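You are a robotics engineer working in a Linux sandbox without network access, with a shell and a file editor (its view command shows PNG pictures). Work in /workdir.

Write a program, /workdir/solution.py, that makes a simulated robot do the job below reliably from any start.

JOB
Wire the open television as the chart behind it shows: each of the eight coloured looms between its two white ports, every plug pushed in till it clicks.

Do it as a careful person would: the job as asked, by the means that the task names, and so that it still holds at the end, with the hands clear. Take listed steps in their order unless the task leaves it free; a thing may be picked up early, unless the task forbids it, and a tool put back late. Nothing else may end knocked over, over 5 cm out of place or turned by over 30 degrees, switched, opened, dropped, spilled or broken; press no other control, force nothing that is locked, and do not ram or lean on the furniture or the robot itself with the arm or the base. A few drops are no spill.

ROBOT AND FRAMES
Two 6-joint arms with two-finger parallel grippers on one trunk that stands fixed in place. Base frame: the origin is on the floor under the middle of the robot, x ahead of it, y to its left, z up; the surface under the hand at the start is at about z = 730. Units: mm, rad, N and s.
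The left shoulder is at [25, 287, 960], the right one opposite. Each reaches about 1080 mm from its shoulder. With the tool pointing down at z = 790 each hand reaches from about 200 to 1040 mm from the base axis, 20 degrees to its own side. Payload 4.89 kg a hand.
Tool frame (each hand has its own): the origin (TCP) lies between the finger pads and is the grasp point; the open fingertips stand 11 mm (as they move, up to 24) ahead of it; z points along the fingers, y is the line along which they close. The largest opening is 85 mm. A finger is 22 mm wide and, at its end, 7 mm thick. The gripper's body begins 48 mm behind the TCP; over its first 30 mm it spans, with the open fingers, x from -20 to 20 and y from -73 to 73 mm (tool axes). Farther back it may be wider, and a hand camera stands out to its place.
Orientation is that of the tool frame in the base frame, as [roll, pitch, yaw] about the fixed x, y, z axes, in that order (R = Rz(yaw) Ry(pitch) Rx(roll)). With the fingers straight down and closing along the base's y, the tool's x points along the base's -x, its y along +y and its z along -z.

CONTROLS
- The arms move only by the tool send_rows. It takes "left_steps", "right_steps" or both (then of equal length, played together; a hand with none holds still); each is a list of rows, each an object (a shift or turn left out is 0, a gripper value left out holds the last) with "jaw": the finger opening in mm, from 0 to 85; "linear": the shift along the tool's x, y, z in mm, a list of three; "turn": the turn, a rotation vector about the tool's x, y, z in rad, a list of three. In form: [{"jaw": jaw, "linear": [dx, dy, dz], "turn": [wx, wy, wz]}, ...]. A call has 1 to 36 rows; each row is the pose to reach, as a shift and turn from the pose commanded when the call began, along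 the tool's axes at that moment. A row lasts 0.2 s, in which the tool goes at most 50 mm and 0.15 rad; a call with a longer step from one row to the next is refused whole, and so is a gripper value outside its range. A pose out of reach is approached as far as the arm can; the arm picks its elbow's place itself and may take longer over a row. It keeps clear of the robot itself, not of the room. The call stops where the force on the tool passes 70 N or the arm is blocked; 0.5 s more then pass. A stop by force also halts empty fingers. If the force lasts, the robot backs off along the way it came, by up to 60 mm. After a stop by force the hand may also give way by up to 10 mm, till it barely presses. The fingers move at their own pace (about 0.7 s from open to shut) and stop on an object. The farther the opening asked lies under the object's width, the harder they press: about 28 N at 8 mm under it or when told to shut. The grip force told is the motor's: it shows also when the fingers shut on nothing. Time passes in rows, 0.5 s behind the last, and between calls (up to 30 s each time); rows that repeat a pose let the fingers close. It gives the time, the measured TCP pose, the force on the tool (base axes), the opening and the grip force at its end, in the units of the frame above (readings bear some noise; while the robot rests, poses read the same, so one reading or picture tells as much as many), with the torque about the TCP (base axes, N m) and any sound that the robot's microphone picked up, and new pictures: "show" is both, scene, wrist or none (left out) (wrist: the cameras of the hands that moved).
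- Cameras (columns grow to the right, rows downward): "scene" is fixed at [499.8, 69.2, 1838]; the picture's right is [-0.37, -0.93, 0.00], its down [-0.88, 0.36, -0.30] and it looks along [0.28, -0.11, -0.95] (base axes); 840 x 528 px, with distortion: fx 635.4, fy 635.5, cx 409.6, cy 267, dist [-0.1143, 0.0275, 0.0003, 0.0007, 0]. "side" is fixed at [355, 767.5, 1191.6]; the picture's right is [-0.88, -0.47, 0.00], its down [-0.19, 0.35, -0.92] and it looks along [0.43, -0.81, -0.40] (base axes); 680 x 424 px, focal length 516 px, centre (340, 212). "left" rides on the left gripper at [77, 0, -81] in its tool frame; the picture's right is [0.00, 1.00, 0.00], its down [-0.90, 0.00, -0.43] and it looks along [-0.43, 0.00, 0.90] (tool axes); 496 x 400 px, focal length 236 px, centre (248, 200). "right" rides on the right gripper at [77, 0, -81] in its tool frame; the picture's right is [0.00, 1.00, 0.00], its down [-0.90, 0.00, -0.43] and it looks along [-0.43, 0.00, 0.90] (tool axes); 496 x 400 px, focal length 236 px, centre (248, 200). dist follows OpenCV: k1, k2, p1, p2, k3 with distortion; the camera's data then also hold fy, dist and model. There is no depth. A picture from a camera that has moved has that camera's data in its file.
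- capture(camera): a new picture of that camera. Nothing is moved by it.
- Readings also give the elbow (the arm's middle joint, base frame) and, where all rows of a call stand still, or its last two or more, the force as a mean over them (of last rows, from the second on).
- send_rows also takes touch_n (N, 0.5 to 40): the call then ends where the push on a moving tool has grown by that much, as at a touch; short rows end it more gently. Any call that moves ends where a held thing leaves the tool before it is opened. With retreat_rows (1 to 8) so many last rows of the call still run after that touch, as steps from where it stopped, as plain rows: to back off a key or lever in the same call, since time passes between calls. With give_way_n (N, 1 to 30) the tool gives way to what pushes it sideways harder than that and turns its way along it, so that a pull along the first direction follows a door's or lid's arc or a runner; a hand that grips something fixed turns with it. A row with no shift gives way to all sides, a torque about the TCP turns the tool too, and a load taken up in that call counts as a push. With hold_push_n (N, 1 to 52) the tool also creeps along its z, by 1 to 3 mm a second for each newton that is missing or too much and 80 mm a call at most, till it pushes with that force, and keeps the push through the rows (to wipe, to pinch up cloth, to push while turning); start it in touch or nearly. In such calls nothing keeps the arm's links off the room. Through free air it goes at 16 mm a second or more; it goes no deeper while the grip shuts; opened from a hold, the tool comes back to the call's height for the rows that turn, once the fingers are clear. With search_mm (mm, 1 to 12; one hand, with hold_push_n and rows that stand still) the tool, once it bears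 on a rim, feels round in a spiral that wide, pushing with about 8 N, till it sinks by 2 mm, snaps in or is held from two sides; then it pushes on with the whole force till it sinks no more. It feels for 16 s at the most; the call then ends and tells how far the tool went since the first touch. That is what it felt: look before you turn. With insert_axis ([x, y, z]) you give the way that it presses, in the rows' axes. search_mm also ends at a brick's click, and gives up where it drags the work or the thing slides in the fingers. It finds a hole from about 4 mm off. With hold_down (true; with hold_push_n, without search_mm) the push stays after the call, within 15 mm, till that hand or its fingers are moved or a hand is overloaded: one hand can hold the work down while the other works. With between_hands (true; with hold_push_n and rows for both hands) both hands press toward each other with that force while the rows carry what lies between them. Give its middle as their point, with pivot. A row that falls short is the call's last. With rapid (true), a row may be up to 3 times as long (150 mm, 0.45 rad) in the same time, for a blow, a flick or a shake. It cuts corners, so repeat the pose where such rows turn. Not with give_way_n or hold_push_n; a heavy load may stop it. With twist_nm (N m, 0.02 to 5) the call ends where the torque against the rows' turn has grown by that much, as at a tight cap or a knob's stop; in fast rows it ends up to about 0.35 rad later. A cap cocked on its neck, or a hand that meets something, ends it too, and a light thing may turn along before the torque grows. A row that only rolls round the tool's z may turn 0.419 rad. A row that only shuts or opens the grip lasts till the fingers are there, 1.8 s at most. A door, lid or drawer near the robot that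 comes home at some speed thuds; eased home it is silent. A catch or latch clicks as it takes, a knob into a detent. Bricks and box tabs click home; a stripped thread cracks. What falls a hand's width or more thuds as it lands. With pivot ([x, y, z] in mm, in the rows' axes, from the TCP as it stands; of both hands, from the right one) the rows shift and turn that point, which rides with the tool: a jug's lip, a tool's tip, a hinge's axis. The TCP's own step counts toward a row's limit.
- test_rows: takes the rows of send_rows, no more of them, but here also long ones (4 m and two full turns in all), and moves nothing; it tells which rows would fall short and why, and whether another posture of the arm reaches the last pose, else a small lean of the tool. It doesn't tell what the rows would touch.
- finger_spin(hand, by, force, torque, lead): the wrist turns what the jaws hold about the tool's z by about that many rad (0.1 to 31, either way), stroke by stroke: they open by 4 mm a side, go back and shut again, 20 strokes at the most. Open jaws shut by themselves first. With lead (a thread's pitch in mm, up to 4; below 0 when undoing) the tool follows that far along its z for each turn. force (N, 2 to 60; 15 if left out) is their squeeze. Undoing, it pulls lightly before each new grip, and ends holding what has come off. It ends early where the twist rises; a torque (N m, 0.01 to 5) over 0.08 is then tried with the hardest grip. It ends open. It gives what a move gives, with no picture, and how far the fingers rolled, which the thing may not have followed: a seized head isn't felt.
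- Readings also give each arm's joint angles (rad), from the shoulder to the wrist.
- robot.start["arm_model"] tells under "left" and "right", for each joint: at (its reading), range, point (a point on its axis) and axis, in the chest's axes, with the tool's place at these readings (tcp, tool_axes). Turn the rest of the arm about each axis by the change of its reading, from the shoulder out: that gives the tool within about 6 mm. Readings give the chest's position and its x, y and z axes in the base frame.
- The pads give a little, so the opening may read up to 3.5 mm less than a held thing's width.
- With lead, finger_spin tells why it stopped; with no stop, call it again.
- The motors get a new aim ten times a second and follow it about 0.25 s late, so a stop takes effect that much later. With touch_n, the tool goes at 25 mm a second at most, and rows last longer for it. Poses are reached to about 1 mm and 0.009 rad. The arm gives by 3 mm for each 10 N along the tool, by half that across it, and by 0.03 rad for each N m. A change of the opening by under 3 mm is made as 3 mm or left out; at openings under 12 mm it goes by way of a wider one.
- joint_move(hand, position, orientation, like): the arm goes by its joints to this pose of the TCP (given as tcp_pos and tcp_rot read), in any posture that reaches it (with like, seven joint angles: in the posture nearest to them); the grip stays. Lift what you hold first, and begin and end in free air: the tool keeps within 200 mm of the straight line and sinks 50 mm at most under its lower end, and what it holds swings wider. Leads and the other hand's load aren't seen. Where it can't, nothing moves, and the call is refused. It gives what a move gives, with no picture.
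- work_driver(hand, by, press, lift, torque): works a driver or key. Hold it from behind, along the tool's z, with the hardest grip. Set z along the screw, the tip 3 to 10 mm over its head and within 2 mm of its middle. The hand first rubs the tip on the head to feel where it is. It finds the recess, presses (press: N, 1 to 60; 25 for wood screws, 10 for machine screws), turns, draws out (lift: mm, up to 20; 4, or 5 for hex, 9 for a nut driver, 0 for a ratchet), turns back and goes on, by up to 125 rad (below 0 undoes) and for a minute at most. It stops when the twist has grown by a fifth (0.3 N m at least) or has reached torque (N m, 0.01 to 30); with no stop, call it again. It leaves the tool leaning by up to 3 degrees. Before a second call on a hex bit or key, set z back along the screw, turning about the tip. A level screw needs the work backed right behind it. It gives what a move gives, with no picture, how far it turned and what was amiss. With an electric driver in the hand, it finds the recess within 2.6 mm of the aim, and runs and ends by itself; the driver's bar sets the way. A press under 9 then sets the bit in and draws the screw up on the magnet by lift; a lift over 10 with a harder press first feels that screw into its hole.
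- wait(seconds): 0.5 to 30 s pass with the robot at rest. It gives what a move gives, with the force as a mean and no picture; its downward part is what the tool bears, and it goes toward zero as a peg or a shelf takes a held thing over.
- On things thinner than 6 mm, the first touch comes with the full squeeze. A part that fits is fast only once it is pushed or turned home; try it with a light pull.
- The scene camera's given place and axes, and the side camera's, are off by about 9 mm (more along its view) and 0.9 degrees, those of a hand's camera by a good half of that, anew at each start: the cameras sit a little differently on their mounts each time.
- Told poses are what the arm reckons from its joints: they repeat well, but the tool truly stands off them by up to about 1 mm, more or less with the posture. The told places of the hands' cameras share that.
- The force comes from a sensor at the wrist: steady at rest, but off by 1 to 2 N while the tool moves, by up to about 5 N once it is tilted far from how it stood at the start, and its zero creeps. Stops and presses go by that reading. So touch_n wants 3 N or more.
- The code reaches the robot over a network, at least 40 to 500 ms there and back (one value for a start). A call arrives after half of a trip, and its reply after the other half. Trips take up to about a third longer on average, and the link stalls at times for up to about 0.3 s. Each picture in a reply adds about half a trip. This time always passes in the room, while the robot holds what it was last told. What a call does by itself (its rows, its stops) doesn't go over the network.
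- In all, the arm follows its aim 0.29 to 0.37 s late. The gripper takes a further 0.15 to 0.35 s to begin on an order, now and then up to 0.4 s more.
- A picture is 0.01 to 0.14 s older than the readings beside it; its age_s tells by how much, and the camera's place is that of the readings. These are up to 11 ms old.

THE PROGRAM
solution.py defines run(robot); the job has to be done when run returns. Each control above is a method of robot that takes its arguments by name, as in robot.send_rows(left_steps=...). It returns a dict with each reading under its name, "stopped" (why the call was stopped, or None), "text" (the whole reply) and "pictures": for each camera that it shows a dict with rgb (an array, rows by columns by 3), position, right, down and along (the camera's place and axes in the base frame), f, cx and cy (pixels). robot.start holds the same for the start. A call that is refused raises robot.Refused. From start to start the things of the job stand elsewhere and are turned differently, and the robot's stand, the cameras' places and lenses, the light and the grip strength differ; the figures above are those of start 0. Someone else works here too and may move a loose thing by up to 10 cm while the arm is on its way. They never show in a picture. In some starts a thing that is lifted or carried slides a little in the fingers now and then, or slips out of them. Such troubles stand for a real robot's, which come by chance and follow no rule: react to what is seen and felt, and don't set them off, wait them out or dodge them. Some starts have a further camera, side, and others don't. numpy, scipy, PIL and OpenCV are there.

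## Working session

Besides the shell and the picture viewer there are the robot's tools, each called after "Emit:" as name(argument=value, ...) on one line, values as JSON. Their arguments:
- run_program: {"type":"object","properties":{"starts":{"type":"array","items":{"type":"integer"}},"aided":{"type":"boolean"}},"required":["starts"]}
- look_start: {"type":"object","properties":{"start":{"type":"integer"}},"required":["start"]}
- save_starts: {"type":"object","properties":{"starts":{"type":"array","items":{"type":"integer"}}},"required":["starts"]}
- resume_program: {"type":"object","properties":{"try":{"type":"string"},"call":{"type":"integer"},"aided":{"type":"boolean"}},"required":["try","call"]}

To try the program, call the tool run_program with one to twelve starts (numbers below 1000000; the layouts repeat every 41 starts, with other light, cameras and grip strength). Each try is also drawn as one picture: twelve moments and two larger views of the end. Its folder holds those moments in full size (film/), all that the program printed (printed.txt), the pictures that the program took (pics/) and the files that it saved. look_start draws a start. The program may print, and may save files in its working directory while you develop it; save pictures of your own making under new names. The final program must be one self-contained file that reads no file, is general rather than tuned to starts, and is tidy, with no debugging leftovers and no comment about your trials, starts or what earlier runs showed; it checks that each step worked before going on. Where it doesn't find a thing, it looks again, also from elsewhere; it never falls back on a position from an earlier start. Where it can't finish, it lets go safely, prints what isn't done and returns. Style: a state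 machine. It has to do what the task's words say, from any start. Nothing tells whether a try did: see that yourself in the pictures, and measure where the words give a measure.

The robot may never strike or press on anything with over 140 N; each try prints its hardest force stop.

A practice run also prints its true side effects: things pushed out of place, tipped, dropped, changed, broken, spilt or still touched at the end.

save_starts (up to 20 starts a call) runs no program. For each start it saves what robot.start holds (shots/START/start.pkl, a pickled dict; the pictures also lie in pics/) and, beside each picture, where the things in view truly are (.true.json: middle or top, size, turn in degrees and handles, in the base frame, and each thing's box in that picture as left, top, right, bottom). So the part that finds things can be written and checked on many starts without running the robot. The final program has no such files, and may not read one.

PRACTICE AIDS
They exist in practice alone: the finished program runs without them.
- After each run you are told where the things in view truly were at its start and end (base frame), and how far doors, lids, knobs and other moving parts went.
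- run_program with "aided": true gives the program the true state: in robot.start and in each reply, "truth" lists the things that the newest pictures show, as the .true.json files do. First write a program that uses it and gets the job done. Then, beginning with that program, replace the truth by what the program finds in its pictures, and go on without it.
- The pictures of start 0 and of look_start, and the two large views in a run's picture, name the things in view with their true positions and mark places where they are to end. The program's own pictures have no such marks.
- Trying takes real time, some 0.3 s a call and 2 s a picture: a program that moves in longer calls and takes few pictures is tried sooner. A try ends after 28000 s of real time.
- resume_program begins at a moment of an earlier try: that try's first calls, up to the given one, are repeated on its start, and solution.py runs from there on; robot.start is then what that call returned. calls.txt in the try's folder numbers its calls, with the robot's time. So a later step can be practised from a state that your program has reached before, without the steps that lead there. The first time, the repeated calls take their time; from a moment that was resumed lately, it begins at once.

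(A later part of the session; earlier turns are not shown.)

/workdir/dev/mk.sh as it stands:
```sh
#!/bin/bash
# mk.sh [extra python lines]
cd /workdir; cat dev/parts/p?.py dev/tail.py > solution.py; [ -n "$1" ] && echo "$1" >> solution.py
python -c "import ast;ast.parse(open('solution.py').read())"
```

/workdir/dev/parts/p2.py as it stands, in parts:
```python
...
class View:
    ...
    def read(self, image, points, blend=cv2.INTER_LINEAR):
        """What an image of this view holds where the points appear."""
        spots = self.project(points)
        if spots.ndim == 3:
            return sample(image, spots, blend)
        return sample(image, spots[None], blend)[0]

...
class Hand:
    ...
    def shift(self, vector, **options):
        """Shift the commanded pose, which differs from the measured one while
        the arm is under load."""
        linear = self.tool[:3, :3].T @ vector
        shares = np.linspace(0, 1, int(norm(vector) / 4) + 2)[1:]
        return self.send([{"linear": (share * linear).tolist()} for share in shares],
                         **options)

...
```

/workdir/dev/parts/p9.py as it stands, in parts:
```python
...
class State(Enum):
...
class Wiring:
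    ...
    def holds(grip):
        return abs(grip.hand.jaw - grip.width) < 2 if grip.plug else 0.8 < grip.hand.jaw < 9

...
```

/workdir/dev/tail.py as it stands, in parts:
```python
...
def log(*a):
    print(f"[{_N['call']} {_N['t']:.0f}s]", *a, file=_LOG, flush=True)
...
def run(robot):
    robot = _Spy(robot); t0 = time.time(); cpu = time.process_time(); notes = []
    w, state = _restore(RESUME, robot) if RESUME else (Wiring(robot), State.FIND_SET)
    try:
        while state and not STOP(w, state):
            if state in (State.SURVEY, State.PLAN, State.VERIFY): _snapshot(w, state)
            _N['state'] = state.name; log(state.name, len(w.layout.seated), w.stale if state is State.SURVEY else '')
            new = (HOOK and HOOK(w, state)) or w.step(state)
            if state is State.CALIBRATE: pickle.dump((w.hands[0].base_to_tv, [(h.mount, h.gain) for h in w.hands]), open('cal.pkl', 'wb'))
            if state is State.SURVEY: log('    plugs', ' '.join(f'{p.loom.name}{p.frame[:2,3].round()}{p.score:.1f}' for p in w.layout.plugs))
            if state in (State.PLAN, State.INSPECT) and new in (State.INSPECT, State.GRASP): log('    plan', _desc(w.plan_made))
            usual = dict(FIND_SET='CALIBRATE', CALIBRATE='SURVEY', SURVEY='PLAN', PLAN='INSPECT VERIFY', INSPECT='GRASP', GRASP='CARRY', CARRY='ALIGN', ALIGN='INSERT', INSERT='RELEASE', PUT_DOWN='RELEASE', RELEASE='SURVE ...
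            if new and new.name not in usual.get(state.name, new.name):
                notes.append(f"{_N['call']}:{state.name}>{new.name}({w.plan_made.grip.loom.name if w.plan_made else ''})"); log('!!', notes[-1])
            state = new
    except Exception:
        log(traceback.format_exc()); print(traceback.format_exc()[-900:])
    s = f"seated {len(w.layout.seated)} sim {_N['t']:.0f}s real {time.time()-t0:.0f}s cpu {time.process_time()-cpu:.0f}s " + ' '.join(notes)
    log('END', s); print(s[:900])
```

```bash
cd /workdir; cat dev/parts/p9.py; cat dev/lib.py; cat dev/sub.py; cat dev/u.py
```

```text
# ----------------------------------------------------------------- looking

def aimed(hand, orientation, target, angles, length):
    """The tool frame whose camera sees a target from this far, at these
    angles forward and sideways from the fingers; and the line of sight."""
    sight = orientation[:3, :3] @ (-np.tan(angles[0]), np.tan(angles[1]), 1)
    sight /= norm(sight)
    eye = (orientation @ hand.mount)[:3, 3]
    return shifted(orientation, target - length * sight - eye), sight


def close_viewpoints(grip, obstacles):
    """Two tool frames near a grip that see its piece from different angles."""
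    hand, target = grip.hand, grip.piece[:3, 3]
    upright = tool_frame(target + 80 * UP, hand.coordinates(grip.tool)[3])
    options = []
    for (cost, orientation), angles in itertools.product(
            ((0, grip.tool), (0.3, upright), (0.4, hand.stretched(upright))),
            ((0.02, 0), (0.12, 0.4), (0.12, -0.4), (0.25, 0), (0.45, 0), (0.62, 0))):
        for length in (145, 165, 190, 220):
            tool, sight = aimed(hand, orientation, target, angles, length)
            if (sight[2] < -0.65 and tool[2, 3] > target[2] + 45 and hand.reaches(tool)
                    and obstacles.gap(hand, tool, JAW_OPEN) > 5):
                options.append((cost + abs(angles[1]) + length / 100, sight, tool))
                break

    def drawback(pair):
        (cost, sight, _), (other_cost, other_sight, _) = pair
        return cost + other_cost + 5 * max(0.0, 0.6 - norm(sight - other_sight))

    pair = min(itertools.combinations(options, 2), key=drawback, default=())
    return [tool for _, _, tool in pair]


# Where to look from, for each area: x, y, z and the way the camera looks.
LOOKOUTS = {
    "pan": ((0, 0, 890, AWAY),),
    "left": ((20, 410, 880, RIGHTWARD), (20, 290, 880, RIGHTWARD)),
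    "right": ((20, -400, 880, LEFTWARD), (20, -290, 880, LEFTWARD)),
    "pan, closer": ((-10, 130, 870, AWAY), (-10, -130, 870, AWAY), (-30, 0, 870, TOWARD)),
    "edges": ((-110, 330, 890, AWAY), (70, 330, 890, AWAY), (-110, 0, 890, AWAY),
              (-110, -330, 890, AWAY), (70, -330, 890, AWAY)),
}
# For the left hand, mirrored for the right: x, y, z, yaw and lean.
CALIBRATION_POSES = ((-20, 90, 960, -0.26, 0.17), (-60, 120, 890, -1.4, 0),
                     (-30, 150, 860, -2.44, 0), (-50, 110, 870, 1.05, 0),
                     (-10, 130, 860, 0, 0.35))
# In the base frame.
SEARCH_SPOTS = ((660, 20, 1030), (600, -100, 1080), (660, 200, 1060), (560, 60, 1120))
SEARCH_AREA = (400, 1200, -750, 550)
PARKING = (400, 340, 1060)


# ------------------------------------------------------- the state machine

class State(Enum):
    FIND_SET = auto()
    CALIBRATE = auto()
    SURVEY = auto()
    PLAN = auto()
    INSPECT = auto()
    GRASP = auto()
    CARRY = auto()
    ALIGN = auto()
    INSERT = auto()
    PUT_DOWN = auto()
    RELEASE = auto()
    VERIFY = auto()
    FINISH = auto()


MOST_ATTEMPTS = 14
CRUISE = 850.0


class Wiring:
    """Each state is the method of its name and returns the next state."""

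    def __init__(self, robot):
        self.hands = [Hand(robot, "left"), Hand(robot, "right")]
        self.hand = self.hands[0]
        self.layout = Layout()
        self.stale = ["right", "pan", "left"]
        self.plan_made = None
        self.failures = []
        self.attempts, self.shifts = Counter(), Counter()
        self.searches = self.checks = 0

    def step(self, state):
        return getattr(self, state.name.lower())()

    # Moving an empty hand

    def park(self, hand):
        spot = tool_frame(np.multiply(PARKING, (1, hand.sign, 1)))
        self.steer(hand, hand.base_to_tv @ spot, JAW_OPEN)

    def travel(self, hand, goal, jaw=JAW_OPEN):
        """Only one hand is over the bench at a time."""
        if hand is not self.hand:
            self.park(self.hand)
        self.hand = hand
        return self.steer(hand, goal, jaw)

    def steer(self, hand, goal, jaw):
        """Take the shortest of three ways that is clear."""
        def raised(tool):
            return shifted(tool, max(0.0, CRUISE - tool[2, 3]) * UP)

        def in_the_open(tool):
            x, y, z, yaw = hand.coordinates(tool)[:4]
            return tool_frame((min(x, -20), max(y, -360), max(z, CRUISE + 30)), yaw)

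        here, obstacles = hand.tool, Obstacles(self.layout)
        widest = max(jaw, hand.jaw)
        gap = min(6.0, *(obstacles.gap(hand, tool, widest) - 1 for tool in (here, goal)))
        for way in ([], [raised(here), raised(goal)],
                    [raised(here), in_the_open(here), in_the_open(goal), raised(goal)]):
            if obstacles.passes(hand, [here, *way, goal], widest, gap):
                break
        return hand.move(*way, goal, jaw=jaw, hold=1)

    def look_from(self, x, y, z, yaw):
        """A picture by the hand that is best placed to take it."""
        tool = tool_frame((x, y, z), yaw)
        hand = min(self.hands, key=lambda hand: (
            not hand.reaches(tool), hand.sign * y < -200, hand is not self.hand))
        self.travel(hand, hand.stretched(tool))
        return hand.look()

    # Getting ready

    def find_set(self):
        left, right = self.hands
        right.move(tool_frame(np.multiply(PARKING, (1, -1, 1))), jaw=JAW_OPEN)
        for spot in SEARCH_SPOTS:
            left.move(tool_frame(spot), jaw=JAW_OPEN, hold=1)
            place, share = find_boards(left.look(), SEARCH_AREA,
                                       np.radians(np.arange(-20, 21, 2)))
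            if share > 0.35:
                for hand in self.hands:
                    hand.base_to_tv = inv(place)
                return State.CALIBRATE
        print("The television was not found.")
        return State.FINISH

    def calibrate(self):
        sightings = []
        for hand in self.hands:
            views = []
            for x, y, z, yaw, lean in CALIBRATION_POSES:
                self.travel(hand, tool_frame((x, hand.sign * y, z), hand.sign * yaw, lean))
                views.append(hand.look())
                sightings.append(register_widely(views[-1])[0])
                calibrate(self.hands, sightings)
            balance_white(hand, views)
        for _ in range(2):
            sightings = [register(seen.view, [3] * 3 + [0.01] * 3, (3, 2, 1.5, 1.5))
                         for seen in sightings]
            miss = calibrate(self.hands, sightings)
        if miss < 0.5:
            return State.SURVEY
        self.searches += 1
        if self.searches < 3:
            return State.CALIBRATE
        print("The cameras could not be calibrated.")
        return State.FINISH

    # Choosing

    def survey(self):
        for area in dict.fromkeys(self.stale):
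            for lookout in LOOKOUTS[area]:
                self.layout.update(Colours(self.look_from(*lookout)))
        self.stale = []
        return State.PLAN

    def ranking(self):
        """The unwired looms: one that is begun first, then in their best
        order, but each after those that lie on it."""
        layout, order = self.layout, []

        def enter(loom, waiting):
            if loom not in order and loom not in waiting:
                for upper in [] if layout.seats(loom) else layout.covers(loom):
                    enter(upper, waiting + [loom])
                order.append(loom)

        for loom in sorted(filter(layout.open_ports, LOOMS), key=lambda loom: not layout.seats(loom)):
            enter(loom, [])
        return [loom for loom in order if self.attempts[loom] < MOST_ATTEMPTS]

    def plan_for(self, loom, hands, near=None):
        return Planner(self.layout, loom, self.failures).best(hands, near, self.shifts[loom])

    def plan(self):
        self.layout.trace_cords()
        looms = self.ranking()
        if not looms:
            return State.VERIFY
        for loom in looms:
            if not self.layout.loose(loom) and self.searches < 2:
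                break
            self.plan_made = self.plan_for(loom, self.hands)
            if self.plan_made:
                self.attempts[loom] += 1
                return State.INSPECT
        self.searches += 1
        self.stale = ["pan, closer"] if self.searches == 1 else list(LOOKOUTS)
        return State.SURVEY if self.searches < 4 else State.VERIFY

    def inspect(self):
        """Look at the chosen piece from close by, and plan its grip anew."""
        grip = self.plan_made.grip
        pictures = []
        for tool in close_viewpoints(grip, Obstacles(self.layout)):
            self.travel(grip.hand, tool)
            pictures.append(Colours(grip.hand.look()))
        for colours in sorted(pictures, key=lambda colours: colours.view.camera[2, 2]):
            self.layout.update(colours)
        plug = grip.plug and pictures and measure_plug(pictures, grip.loom, grip.piece)
        if plug:
            self.layout.add(plug)
        self.layout.trace_cords()
        if pictures and (plug or not grip.plug):
            self.plan_made = self.plan_for(grip.loom, [grip.hand], grip.piece)
            if self.plan_made and self.plan_made.grip.plug in (plug, None):
                return State.GRASP
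        return self.setback(grip)

    def setback(self, grip):
        self.failures.append(grip.tool)
        self.stale.append(area_of(grip.piece))
        return State.SURVEY

    # Handling

    def grasp(self):
        grip = self.plan_made.grip
        hand = grip.hand
        self.travel(hand, shifted(grip.tool, 40 * UP), grip.jaw)
        hand.move(shifted(grip.tool, 10 * UP), hold=1)
        hand.move(grip.tool, touch_n=4, hold=1)
        if hand.tool[2, 3] < grip.tool[2, 3] + 2:
            hand.set_jaw(0)
            if self.holds(grip):
                grip.held = inv(hand.tool) @ grip.piece
                if grip.plug:
                    grip.held = centred(grip.held)
                    self.measure_held(hand.look(), grip)
                self.stale = ["pan", area_of(grip.piece)]
                return State.CARRY
        self.let_go(grip)
        return self.setback(grip)

    @staticmethod
    def holds(grip):
        return abs(grip.hand.jaw - grip.width) < 2 if grip.plug else 0.8 < grip.hand.jaw < 9

    def measure_held(self, view, grip):
        """Where the plug sits in the fingers.  Gives how far it has moved."""
        colours, expected = Colours(view), view.tool @ grip.held
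        firm, firm_met = fit_plug([colours], grip.loom, expected,
                                  [0.5, 0.4, 0.4, 0.01, 0.015, 0.015], (2, 1.5, 1.5), True)
        slid, slid_met = fit_plug([colours], grip.loom, expected,
                                  [3, 0.4, 3, 0.01, 0.15, 0.015], (6, 4, 3, 2, 1.5, 1.5), True)
        plug = slid if slid_met > firm_met + 0.12 else firm
        grip.held = inv(view.tool) @ plug
        return difference(expected, plug)

    def carry(self):
        plan = self.plan_made
        grip, hand = plan.grip, plan.grip.hand
        self.layout.forget(grip.loom)
        for leg in plan.legs:
            options = {} if leg.hanging else {"touch_n": 9}
            arrived = hand.move(*plan.tools(leg), step=32, hold=2, **options)
            if not self.holds(grip):
                self.stale = ["pan", "left", "right"]
                return State.RELEASE
            if not arrived:
                return State.PUT_DOWN
        return State.ALIGN if plan.port else State.RELEASE

    def align(self):
        """See the plug and its port in one picture, and bring them in line."""
        grip, port = self.plan_made.grip, self.plan_made.port
        hand = grip.hand
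        view = hand.look()
        self.measure_held(view, grip)
        view.cover(plug_corners(grip.loom, view.tool @ grip.held, 1))
        for loom in LOOMS:
            for seat in self.layout.seats(loom):
                view.cover(plug_corners(loom, shifted(seat, -7 * seat[:3, 0]), 1))
        register(view, [0.7] * 3 + [0.003] * 3, (2, 1.5, 1.5), 230)
        grip.held = view.correction @ grip.held
        if Obstacles(self.layout).cost(hand, grip.carrying(port.seat(1)), grip.width) == np.inf:
            return State.PUT_DOWN
        if not hand.move(grip.carrying(port.seat(HOVER_SHORT - 1)), hold=1, touch_n=6):
            return State.PUT_DOWN
        hand.move(grip.carrying(port.seat(9)), hold=1)
        return State.INSERT

    def insert(self):
        grip, port = self.plan_made.grip, self.plan_made.port
        hand, inward = grip.hand, heading(port.inward)
        hand.heard, rest = "", hand.force
        for _ in range(16):
            hand.shift(2 * inward)
            push = (rest - hand.force) @ inward
            short = (port.seat() - hand.tool @ grip.held)[:3, 3] @ inward
            if "snap" in hand.heard or push > (16 if short > 5.5 else 45):
                break
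        hand.shift(-0.3 * push * inward)
        if "snap" in hand.heard:
            self.layout.seated.add(port)
            self.searches = 0
            return State.RELEASE
        hand.move(grip.carrying(port.seat(HOVER_SHORT)))
        hand.move(grip.carrying(hover(port)))
        return State.PUT_DOWN

    def put_down(self):
        """Lay what is held on a free spot nearby, to take it up afresh."""
        grip = self.plan_made.grip
        hand, planner = grip.hand, Planner(self.layout, grip.loom, self.failures)
        self.failures.append(grip.tool)
        start = hand.tool @ grip.held
        for _, goal in planner.resting_places(grip, start, (0, 25, 50, 80)):
            tool = grip.carrying(goal)
            if planner.obstacles.cost(hand, tool, grip.jaw) < np.inf:
                hand.move(shifted(tool, 20 * UP), tool, touch_n=8)
                break
        return State.RELEASE

    def release(self):
        plan = self.plan_made
        self.let_go(plan.grip)
        self.shifts[plan.grip.loom] += plan.port is None
        return State.SURVEY

    @staticmethod
    def let_go(grip):
        hand = grip.hand
        hand.set_jaw(max(hand.jaw, grip.width) + RELEASE_PLAY)
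        hand.move(shifted(hand.tool, 45 * UP), step=25)

    # Ending

    def verify(self):
        return State.FINISH

    def finish(self):
        self.park(self.hand)
        for loom in LOOMS:
            for port in self.layout.open_ports(loom):
                print(f"Not done: the {loom.name} loom is not plugged into {port.name}.")


def area_of(piece):
    x, y, _ = piece[:3, 3]
    return "pan" if within(CASE, x, y) else "left" if y > 0 else "right"


def run(robot):
    wiring, state = Wiring(robot), State.FIND_SET
    while state:
        state = wiring.step(state)
import glob,sys,time
from u import *
src=''.join(open(f).read() for f in sorted(glob.glob('/workdir/dev/parts/p*.py')))
open('/tmp/_sol.py','w').write(src)
exec(compile(src,'/tmp/_sol.py','exec'))
np.set_printoptions(suppress=True,precision=3,linewidth=170)
class Fake:
    def __init__(s,n): s.start=load(n)
def oldview(hand,run,n):
    c=pk(run,n); r=c['rot']
    return View(hand,np.float32(c['rgb']),(c['f'],c['cx'],c['cy']),frame(c['tcp'],r[2],r[1],r[0]),c['jaw'])
def canvas(view,k=2,gamma=0.8): return np.ascontiguousarray(np.uint8(up(np.float32(np.clip(view.rgb/255,0,1)**gamma*255),k).clip(0,255)))
def line(im,a,b,k,col): cv2.line(im,tuple(np.int32(((np.array(a)+.5)*k-.5)*8)),tuple(np.int32(((np.array(b)+.5)*k-.5)*8)),col,1,cv2.LINE_AA,3)
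def wire(im,view,C,k,col=(255,255,0)):
    P=view.project(C)
    if (apply(inv(view.camera),C)[:,2]<10).any(): return
    for i in range(8):
        for b in (1,2,4):
            if not i&b: line(im,P[i],P[i|b],k,col)
def dots(im,P,k,col,r=1):
    for p in P: cv2.circle(im,tuple(np.int32(((p+.5)*k-.5)*8)),r*8,col,-1,cv2.LINE_AA,3)
def outline(im,mask,k,col):
    cs,_=cv2.findContours(up(np.uint8(mask>0),k,cv2.INTER_NEAREST),cv2.RETR_LIST,cv2.CHAIN_APPROX_NONE); cv2.drawContours(im,cs,-1,col,1)
def session(run,start):
    d=glob.glob(f'/workdir/runs/{run:03d}_start{start}')[0]
    rb=Fake(start%41 if start%41<40 else 0); H={s:Hand(rb,s) for s in ('left','right')}
    b,c=pickle.load(open(d+'/cal.pkl','rb'))
    for h,(m,g) in zip(H.values(),c): h.base_to_tv=b; h.mount=m; h.gain=g; h.robot=rb
    def view(n):
        f=glob.glob(d+'/v%03d*.pkl'%n)[0]; p=pickle.load(open(f,'rb'))
        return View(H[p['side']],np.float32(p['rgb']),p['lens'],p['tool'],p['jaw'])
    if run==9:
        balance_white(H['left'],[view(n) for n in range(2,7)]); balance_white(H['right'],[view(n) for n in range(13,18)])
    return H,view
PAL=np.array([(0,220,0),(150,0,255),(130,70,20),(255,255,0),(255,0,0),(255,140,0),(255,160,220),(0,80,255),(40,40,40)],np.uint8)
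LM={l.name:l for l in LOOMS}
def crop(view,loom,plug,size=300,txt='',mm=26,held=False):
    c=view.project(plug[:3,3]); h=int(mm*view.lens[0]/apply(inv(view.camera),plug[:3,3])[2]); k=size/(2*h)
    M=np.c_[np.eye(2)*k,size/2-c*k]; im=cv2.warpAffine(np.uint8((view.rgb/255)**.8*255),M,(size,size),flags=cv2.INTER_CUBIC)
    e,vis=plug_edges(loom,apply(inv(plug),view.camera[:3,3]),True)
    for p in view.project(apply(plug,e.points[vis])): cv2.circle(im,tuple(np.int32((M@[*p,1])*8)),8,(255,255,255),-1,cv2.LINE_AA,3)
    im=flip(im)
    for i,t in enumerate(txt.split('\n')): im=label(im,t,(3,14+15*i),s=0.42)
    return im
def rpy(T): return np.degrees(Rotation.from_matrix(T[:3,:3]).as_euler('ZYX'))
def showmap(L,k=1,sl=np.s_[:,:]):
    im=np.zeros(L.labels.shape+(3,),np.uint8)+np.where(L.bare,70,30)[...,None].astype(np.uint8)
    im[L.labels==UNSEEN]//=2
    for i in range(8): im[L.labels==i]=PAL[i]
    im=np.ascontiguousarray(up(im,k,cv2.INTER_NEAREST))
    px=lambda P:((np.asarray(P)[...,:2]-L.points[0,0,:2])/CELL)[...,::-1]
    for l,c in L.cords.items():
        q=px(c)
        for a,b in zip(q[::4],q[2::4]): line(im,a,b,k,(255,255,255))
    for l in LOOMS:
        for e in L.ends(l):
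            w=l.width/2; q=px(apply(e,[(-12.5,-w,0),(5.5,-w,0),(16,0,0),(5.5,w,0),(-12.5,w,0),(-12.5,-w,0)]))
            for a,b in zip(q,q[1:]): line(im,a,b,k,(255,255,255))
    return flip(im)
def sub(f,a,b):
    f='/workdir/dev/parts/'+f
    s=open(f).read(); assert s.count(a)==1,(f,a,s.count(a)); open(f,'w').write(s.replace(a,b))
def between(f,a,b,new):
    f='/workdir/dev/parts/'+f
    s=open(f).read(); i=s.index(a); j=s.index(b,i) if b else len(s); open(f,'w').write(s[:i]+new+s[j:])
import pickle, json, numpy as np, cv2
from PIL import Image
def load(s): return pickle.load(open(f'/workdir/shots/{s}/start.pkl','rb'))
def save(name,img): Image.fromarray(np.clip(img,0,255).astype(np.uint8)).save(f'/workdir/v/{name}.png')
def up(img,k,it=cv2.INTER_CUBIC): return cv2.resize(img,None,fx=k,fy=k,interpolation=it)
def grid(ims,n):
    h=max(i.shape[0] for i in ims); w=max(i.shape[1] for i in ims)
    rows=(len(ims)+n-1)//n
    out=np.zeros((rows*h,n*w,3),np.uint8)
    for k,i in enumerate(ims):
        if i.ndim==2: i=np.dstack([i]*3)
        out[k//n*h:k//n*h+i.shape[0],k%n*w:k%n*w+i.shape[1]]=np.clip(i,0,255)
    return out
def label(img,t,p=(4,16),c=(255,255,0),s=0.55):
    img=np.ascontiguousarray(np.clip(img,0,255).astype(np.uint8)); cv2.putText(img,str(t),p,0,s,(0,0,0),3); cv2.putText(img,str(t),p,0,s,c,1); return img
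def project(c,P):
    d=np.asarray(P,float)-c['position']
    z=d@c['along']; z=np.where(z>1,z,np.nan)
    x=d@c['right']/z; y=d@c['down']/z
    if 'dist' in c:
        k1,k2,p1,p2,k3=c['dist']; r2=x*x+y*y; g=1+k1*r2+k2*r2*r2+k3*r2**3
        x,y=x*g+2*p1*x*y+p2*(r2+2*x*x), y*g+p1*(r2+2*y*y)+2*p2*x*y
    return np.stack([c['cx']+c['f']*x,c['cy']+c.get('fy',c['f'])*y],-1)
def ortho(c,x0,x1,y0,y1,z,res=1.0):
    xs=np.arange(x1,x0,-res); ys=np.arange(y1,y0,-res)
    X,Y=np.meshgrid(xs,ys,indexing='ij')
    uv=np.nan_to_num(project(c,np.stack([X,Y,np.full_like(X,z)],-1)),nan=-9).astype(np.float32)
    return cv2.remap(c['rgb'],uv[...,0],uv[...,1],cv2.INTER_CUBIC)
def pk(run,n):
    import glob
    d=glob.glob(f'/workdir/runs/{run:03d}_*')[0]
    return pickle.load(open(f'{d}/{n}.pkl','rb'))
def flip(i): return np.ascontiguousarray(i[::-1,::-1])
```

View /workdir/start0/pics/000_scene.png

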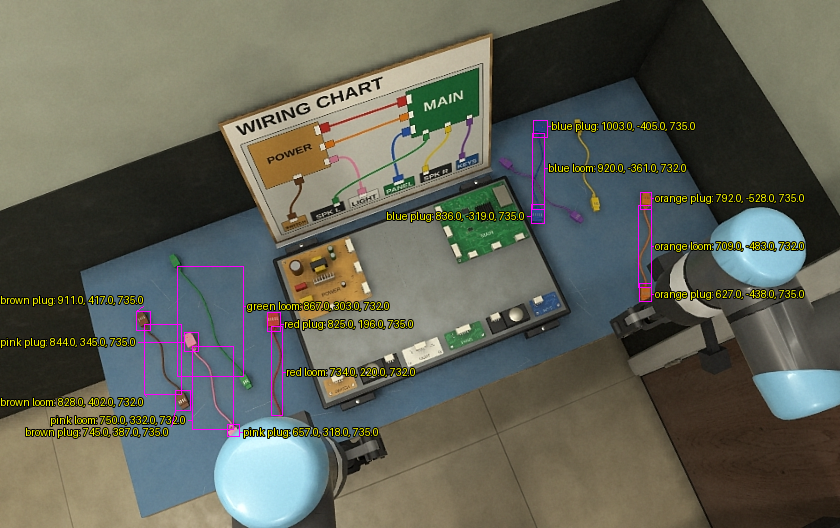

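```bash
cd /workdir; python - <<'E'
s=open('dev/tail.py').read()
s=s.replace("""            if new and new.name not in usual.get(state.name, new.name):""","""            if state is State.CARRY and new is State.RELEASE and not w.plan_made.port and w.holds(w.plan_made.grip):
                notes.append(f"{_N['call']}:shift({w.plan_made.grip.loom.name})"); log('!!', notes[-1])
            elif new and new.name not in usual.get(state.name, new.name):""")
open('dev/tail.py','w').write(s)
E
dev/mk.sh "STOP = lambda w, state: _N['t']>1700"; df -h /workdir | tail -1; du -sh runs
```

```text
/dev/vda        252G  2.1G   80G   3% /
402M	runs
```

Emit:
run_program(starts=[0,1,2,3], aided=true)

```text
start 0: the program ran to its end; ended at 963 s after 578 calls; force stops 0; side effects: none; picture: runs/011_start0/film.png
truly, at the start (base frame, mm): red loom middle [734.0, 220.0, 732.0]; red plug middle [643.0, 243.0, 735.0], turned 75.0 degrees; red plug middle [825.0, 196.0, 735.0], turned -105.0 degrees; orange loom middle [709.0, -483.0, 732.0]; orange plug middle [627.0, -438.0, 735.0], turned 61.0 degrees; orange plug middle [792.0, -528.0, 735.0], turned -119.0 degrees; pink loom middle [750.0, 332.0, 732.0]; pink plug middle [657.0, 318.0, 735.0], turned 98.0 degrees; pink plug middle [844.0, 345.0, 735.0], turned -82.0 degrees; brown loom middle [828.0, 402.0, 732.0]; brown plug middle [745.0, 387.0, 735.0], turned 100.0 degrees; brown plug middle [911.0, 417.0, 735.0], turned -80.0 degrees; blue loom middle [920.0, -361.0, 732.0]; blue plug middle [836.0, -319.0, 735.0], turned 65.0 degrees; blue plug middle [1003.0, -405.0, 735.0], turned -118.0 degrees; green loom middle [867.0, 303.0, 732.0]
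truly, at the end (base frame, mm): red loom middle [905.0, -54.0, 766.0]; red plug middle [891.0, 14.0, 773.0], turned 0.0 degrees; red plug middle [891.0, -134.0, 773.0], turned 180.0 degrees; orange loom middle [864.0, -54.0, 766.0]; orange plug middle [853.0, -134.0, 773.0], turned 180.0 degrees; orange plug middle [849.0, 14.0, 773.0], turned 1.0 degrees; pink loom middle [774.0, -26.0, 767.0]; pink plug middle [693.0, -25.0, 773.0], turned 90.0 degrees; pink plug middle [809.0, 14.0, 773.0], turned 0.0 degrees; brown loom middle [737.0, 99.0, 770.0]; brown plug middle [693.0, 122.0, 773.0], turned 91.0 degrees; brown plug middle [787.0, 85.0, 773.0], turned -90.0 degrees; blue loom middle [767.0, -85.0, 767.0]; blue plug middle [693.0, -102.0, 773.0], turned 90.0 degrees; blue plug middle [815.0, -134.0, 773.0], turned 180.0 degrees; green loom middle [738.0, -68.0, 764.0]
seated 16 sim 963s real 1116s cpu 71s 187:shift(brown) 267:INSERT>PUT_DOWN(yellow) 475:INSERT>PUT_DOWN(pink) 490:shift(pink)

start 1: the program ran to its end; ended at 1330 s after 773 calls; force stops 0; side effects: none; picture: runs/011_start1/film.png
truly, at the start (base frame, mm): red loom middle [748.0, 194.0, 732.0]; red plug middle [656.0, 175.0, 735.0], turned 101.0 degrees; red plug middle [840.0, 213.0, 735.0], turned -79.0 degrees; orange loom middle [772.0, -420.0, 732.0]; orange plug middle [704.0, -482.0, 735.0], turned 140.0 degrees; orange plug middle [852.0, -369.0, 735.0], turned -63.0 degrees; pink loom middle [832.0, 237.0, 732.0]; pink plug middle [738.0, 245.0, 735.0], turned 85.0 degrees; pink plug middle [925.0, 229.0, 735.0], turned -95.0 degrees; brown loom middle [719.0, 364.0, 732.0]; brown plug middle [639.0, 335.0, 735.0], turned 110.0 degrees; brown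 plug middle [798.0, 392.0, 735.0], turned -70.0 degrees; blue loom middle [840.0, -362.0, 737.0]; blue plug middle [746.0, -368.0, 735.0], turned 92.0 degrees; blue plug middle [934.0, -360.0, 735.0], turned -88.0 degrees; green loom middle [813.0, 258.0, 732.0]
truly, at the end (base frame, mm): red loom middle [904.0, -53.0, 767.0]; red plug middle [891.0, -134.0, 773.0], turned 180.0 degrees; red plug middle [891.0, 14.0, 773.0], turned 0.0 degrees; orange loom middle [864.0, -55.0, 767.0]; orange plug middle [853.0, -134.0, 774.0], turned 180.0 degrees; orange plug middle [849.0, 14.0, 774.0], turned -1.0 degrees; pink loom middle [772.0, -33.0, 769.0]; pink plug middle [693.0, -25.0, 773.0], turned 90.0 degrees; pink plug middle [809.0, 14.0, 773.0], turned -1.0 degrees; brown loom middle [738.0, 103.0, 770.0]; brown plug middle [694.0, 123.0, 773.0], turned 94.0 degrees; brown plug middle [787.0, 85.0, 773.0], turned -89.0 degrees; blue loom middle [767.0, -85.0, 767.0]; blue plug middle [815.0, -134.0, 774.0], turned 180.0 degrees; blue plug middle [693.0, -102.0, 773.0], turned 90.0 degrees; green loom middle [746.0, -64.0, 765.0]
seated 16 sim 1330s real 1491s cpu 97s 146:INSERT>PUT_DOWN(purple) 171:INSERT>PUT_DOWN(purple) 196:INSERT>PUT_DOWN(purple) 264:shift(brown) 345:INSERT>PUT_DOWN(yellow) 360:shift(yellow) 429:GRASP>SURVEY(red) 464:INSERT>PUT_DOWN(red) 479:shift(red) 559:INSERT>PUT_DOWN(orange) 574:shift(orange) 643:shift(pink) 708:INSERT>PUT_DOWN(blue)

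start 2: the program ran to its end; ended at 1347 s after 748 calls; force stops 0; side effects: none; picture: runs/011_start2/film.png
truly, at the start (base frame, mm): red loom middle [837.0, 204.0, 732.0]; red plug middle [743.0, 214.0, 735.0], turned 83.0 degrees; red plug middle [930.0, 192.0, 735.0], turned -97.0 degrees; orange loom middle [883.0, -441.0, 732.0]; orange plug middle [790.0, -452.0, 735.0], turned 97.0 degrees; orange plug middle [977.0, -429.0, 735.0], turned -83.0 degrees; pink loom middle [720.0, 316.0, 732.0]; pink plug middle [629.0, 293.0, 735.0], turned 105.0 degrees; pink plug middle [811.0, 340.0, 735.0], turned -75.0 degrees; brown loom middle [882.0, 395.0, 732.0]; brown plug middle [799.0, 405.0, 735.0], turned 83.0 degrees; brown plug middle [966.0, 385.0, 735.0], turned -97.0 degrees; blue loom middle [732.0, -355.0, 732.0]; blue plug middle [639.0, -337.0, 735.0], turned 79.0 degrees; blue plug middle [824.0, -373.0, 735.0], turned -101.0 degrees; green loom middle [859.0, 278.0, 732.0]
truly, at the end (base frame, mm): red loom middle [905.0, -54.0, 766.0]; red plug middle [891.0, 14.0, 773.0], turned 0.0 degrees; red plug middle [891.0, -134.0, 773.0], turned 180.0 degrees; orange loom middle [864.0, -54.0, 767.0]; orange plug middle [853.0, -134.0, 773.0], turned 180.0 degrees; orange plug middle [849.0, 14.0, 773.0], turned -1.0 degrees; pink loom middle [774.0, -33.0, 767.0]; pink plug middle [693.0, -25.0, 773.0], turned 90.0 degrees; pink plug middle [809.0, 14.0, 774.0], turned 1.0 degrees; brown loom middle [737.0, 98.0, 769.0]; brown plug middle [693.0, 122.0, 773.0], turned 91.0 degrees; brown plug middle [787.0, 85.0, 773.0], turned -89.0 degrees; blue loom middle [767.0, -85.0, 767.0]; blue plug middle [693.0, -102.0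, 773.0], turned 90.0 degrees; blue plug middle [815.0, -134.0, 773.0], turned 180.0 degrees; green loom middle [742.0, -65.0, 765.0]
Not done: the purple loom is not plugged into MAIN.
seated 15 sim 1347s real 1528s cpu 106s 115:INSERT>PUT_DOWN(purple) 160:CARRY>PUT_DOWN(purple) 174:CARRY>PUT_DOWN(purple) 189:GRASP>SURVEY(purple) 201:GRASP>SURVEY(purple) 213:CARRY>RELEASE(purple) 231:INSPECT>SURVEY(purple) 237:INSPECT>SURVEY(purple) 243:INSPECT>SURVEY(purple) 249:INSPECT>SURVEY(purple) 261:GRASP>SURVEY(purple) 267:INSPECT>SURVEY(purple) 273:INSPECT>SURVEY(purple) 315:shift(brown) 366:INSERT>PUT_DOWN(yellow) 389:ALIGN>PUT_DOWN(yellow) 417:INSERT>PUT_DOWN(yellow) 472:INSERT>PUT_DOWN(yellow) 488:shift(yellow)

start 3: the program ran to its end; ended at 1050 s after 598 calls; force stops 0; side effects: none; picture: runs/011_start3/film.png
truly, at the start (base frame, mm): red loom middle [825.0, 235.0, 732.0]; red plug middle [731.0, 243.0, 735.0], turned 85.0 degrees; red plug middle [919.0, 227.0, 735.0], turned -95.0 degrees; orange loom middle [879.0, -408.0, 732.0]; orange plug middle [788.0, -432.0, 735.0], turned 105.0 degrees; orange plug middle [970.0, -384.0, 735.0], turned -75.0 degrees; pink loom middle [804.0, 333.0, 732.0]; pink plug middle [710.0, 331.0, 735.0], turned 91.0 degrees; pink plug middle [898.0, 335.0, 735.0], turned -89.0 degrees; brown loom middle [748.0, 399.0, 732.0]; brown plug middle [666.0, 378.0, 735.0], turned 104.0 degrees; brown plug middle [830.0, 419.0, 735.0], turned -76.0 degrees; blue loom middle [818.0, -324.0, 732.0]; blue plug middle [724.0, -330.0, 735.0], turned 93.0 degrees; blue plug middle [912.0, -319.0, 735.0], turned -87.0 degrees; green loom middle [782.0, 274.0, 732.0]
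truly, at the end (base frame, mm): red loom middle [905.0, -54.0, 766.0]; red plug middle [891.0, 14.0, 773.0], turned 0.0 degrees; red plug middle [891.0, -134.0, 774.0], turned 180.0 degrees; orange loom middle [864.0, -54.0, 767.0]; orange plug middle [853.0, -134.0, 773.0], turned 180.0 degrees; orange plug middle [849.0, 14.0, 774.0], turned 0.0 degrees; pink loom middle [773.0, -26.0, 768.0]; pink plug middle [693.0, -25.0, 773.0], turned 91.0 degrees; pink plug middle [809.0, 14.0, 773.0], turned 1.0 degrees; brown loom middle [738.0, 103.0, 769.0]; brown plug middle [693.0, 123.0, 773.0], turned 94.0 degrees; brown plug middle [787.0, 85.0, 773.0], turned -89.0 degrees; blue loom middle [767.0, -85.0, 767.0]; blue plug middle [815.0, -134.0, 773.0], turned 180.0 degrees; blue plug middle [693.0, -102.0, 773.0], turned 90.0 degrees; green loom middle [743.0, -67.0, 765.0]
seated 16 sim 1050s real 1199s cpu 69s 189:shift(brown) 451:INSERT>PUT_DOWN(pink) 477:INSERT>PUT_DOWN(pink) 503:INSERT>PUT_DOWN(pink) 532:PLAN>SURVEY(pink)
```

View /workdir/runs/011_start0/film.png

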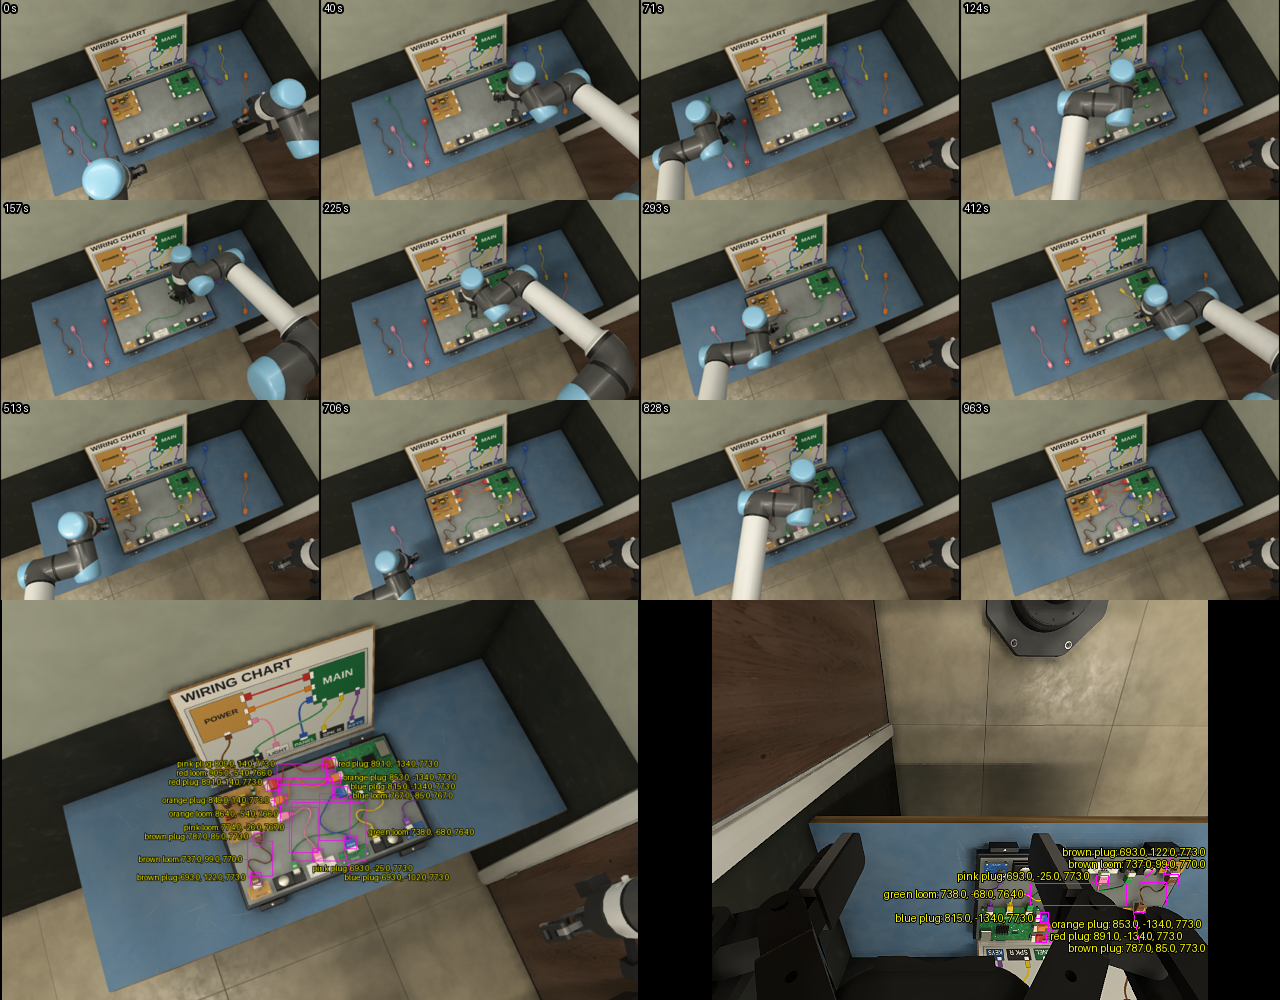

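```bash
cd /workdir/runs; cat > ../dev/lg.sh <<'E'
#!/bin/bash
# lg.sh run start a b
awk -F'[][ ]' -v a=$3 -v b=$4 '$2>=a && $2<=b' /workdir/runs/$(printf %03d $1)_start$2/log.txt | sed -e 's/  */ /g' -e 's/\[ /[/g' -e 's/ \]/]/g' | cut -c1-${5:-200}
E
chmod +x ../dev/lg.sh; ../dev/lg.sh 11 0 244 268;
```

```text
[245 424s] view 61 r [19. -400. 880.]
[247 427s] view 62 r [20. -290. 881.]
[247 427s] plugs pink[60. 411.]1.7 pink[-127. 383.]1.7 red[-141. 308.]1.8 red[42. 261.]1.4 orange[-158. -373.]1.7 orange[8. -463.]1.6 blue[52. -254.]1.5 blue[218. -339.]1.3 yellow[69. -39.]1.3
[247 427s] PLAN 7 
[247 427s] plan yellow r plug [68.7 -38.6 765.][35.5 0. 0.] tool[35. -0. 0.] jaw26 gc0.0 -> MAIN lay35 c0.0
[247 427s] INSPECT 7 
[249 430s] view 63 r [88. 37. 811.]
[251 432s] view 64 r [54. -55. 814.]
[251 432s] measured ('[68.7 -40.4 765.8][22.7 -0.9 0.1]', np.float64(1.81), '')
[251 432s] plan yellow r plug [68.7 -40.4 765.8][22.7 -0.9 0.] tool[23. 1. 0.] jaw26 gc0.0 -> MAIN lay23 c0.0
[251 432s] GRASP 7 
[252 435s] r 3 [60.4 -43.6 825.3] [22.9 0.7 -0.1] F [-0.3 0.4 0.3] jaw 25.4 
[253 437s] r 2 [60.6 -43.4 796.4] [22.9 0.7 -0.1] F [-0.1 0.9 -0.1] jaw 25.4 
[254 438s] r 2 {'touch_n': 4} [60.5 -43.4 785.2] [22.8 1.1 0.3] F [-0.5 0.6 -0.3] jaw 25.4 
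[255 440s] r 4 [60.5 -43.3 785.2] [22.8 1.1 0.2] F [-0.6 0.5 0.1] jaw 13.3 
[256 440s] view 65 r [61. -43. 785.]
[256 440s] held 0.5 [-0.04 -0.24 -0.09 -0.09 0.19 0.67] 0.8 
[256 440s] held 3 [0.37 -0.28 -0.57 -0.09 -0.02 0.8] 0.82 
[256 440s] CARRY 7 
[257 448s] r 10 {'touch_n': 9} [-17.4 -149. 807.9] [-1. 0.1 0.2] F [0.4 0.7 0.3] jaw 13.3 
[257 448s] ALIGN 7 
[258 448s] view 66 r [-17. -149. 808.]
[258 448s] held 0.5 [-0. 0. -0. 0.02 0.31 -0.18] 0.8 
[258 448s] held 3 [-0.71 0.08 0.79 -0.01 0.85 -0.38] 0.79 
[258 448s] register [0.01 0.49 -0.17 -0.05 -0.07 0.11] 9 0.67
[259 450s] r 2 {'touch_n': 6} [-15.4 -149.9 792.8] [-0.5 0.6 0.] F [-0.3 1.6 0.7] jaw 13.3 
[260 451s] r 2 [-14.4 -149.2 792.7] [0. 1.1 -0.2] F [-0.5 0.6 0.4] jaw 13.3 
[260 451s] INSERT 7 
[261 452s] r 1 [-12.9 -148.9 793.4] [0. 1.1 -0.2] F [-1.9 0.2 1.4] jaw 13.3 
[262 453s] r 1 [-12.1 -148.8 793.6] [-0. 0.9 -0.2] F [-4.9 0.4 1.] jaw 13.3 
[263 454s] r 1 [-12. -148.9 793.7] [0.1 0.6 -0.2] F [-10.4 0.1 2.7] jaw 12.9 
[264 455s] r 1 [-11.9 -148.8 793.8] [0.1 0.4 -0.2] F [-18.2 -1.2 6.] jaw 12.9 
[265 456s] r 2 [-12.1 -148.9 793.5] [0. 1. -0.1] F [-4.1 1.3 2.3] jaw 12.9 
[266 457s] r 1 [-16.4 -149. 792.5] [-0.5 0.5 0.1] F [-0.1 1.5 0.3] jaw 12.9 
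[267 458s] r 1 [-16.7 -149.2 806.9] [-0.5 0.5 -0.] F [-0.8 0.4 0.3] jaw 12.9 
[267 458s] !! 267:INSERT>PUT_DOWN(yellow)
[267 458s] PUT_DOWN 7 
[268 460s] r 2 {'touch_n': 8} [-38.3 -136.2 786.2] [-0.5 0.5 -0.] F [0.6 0.6 0.5] jaw 12.9 
[268 460s] RELEASE 7 
```

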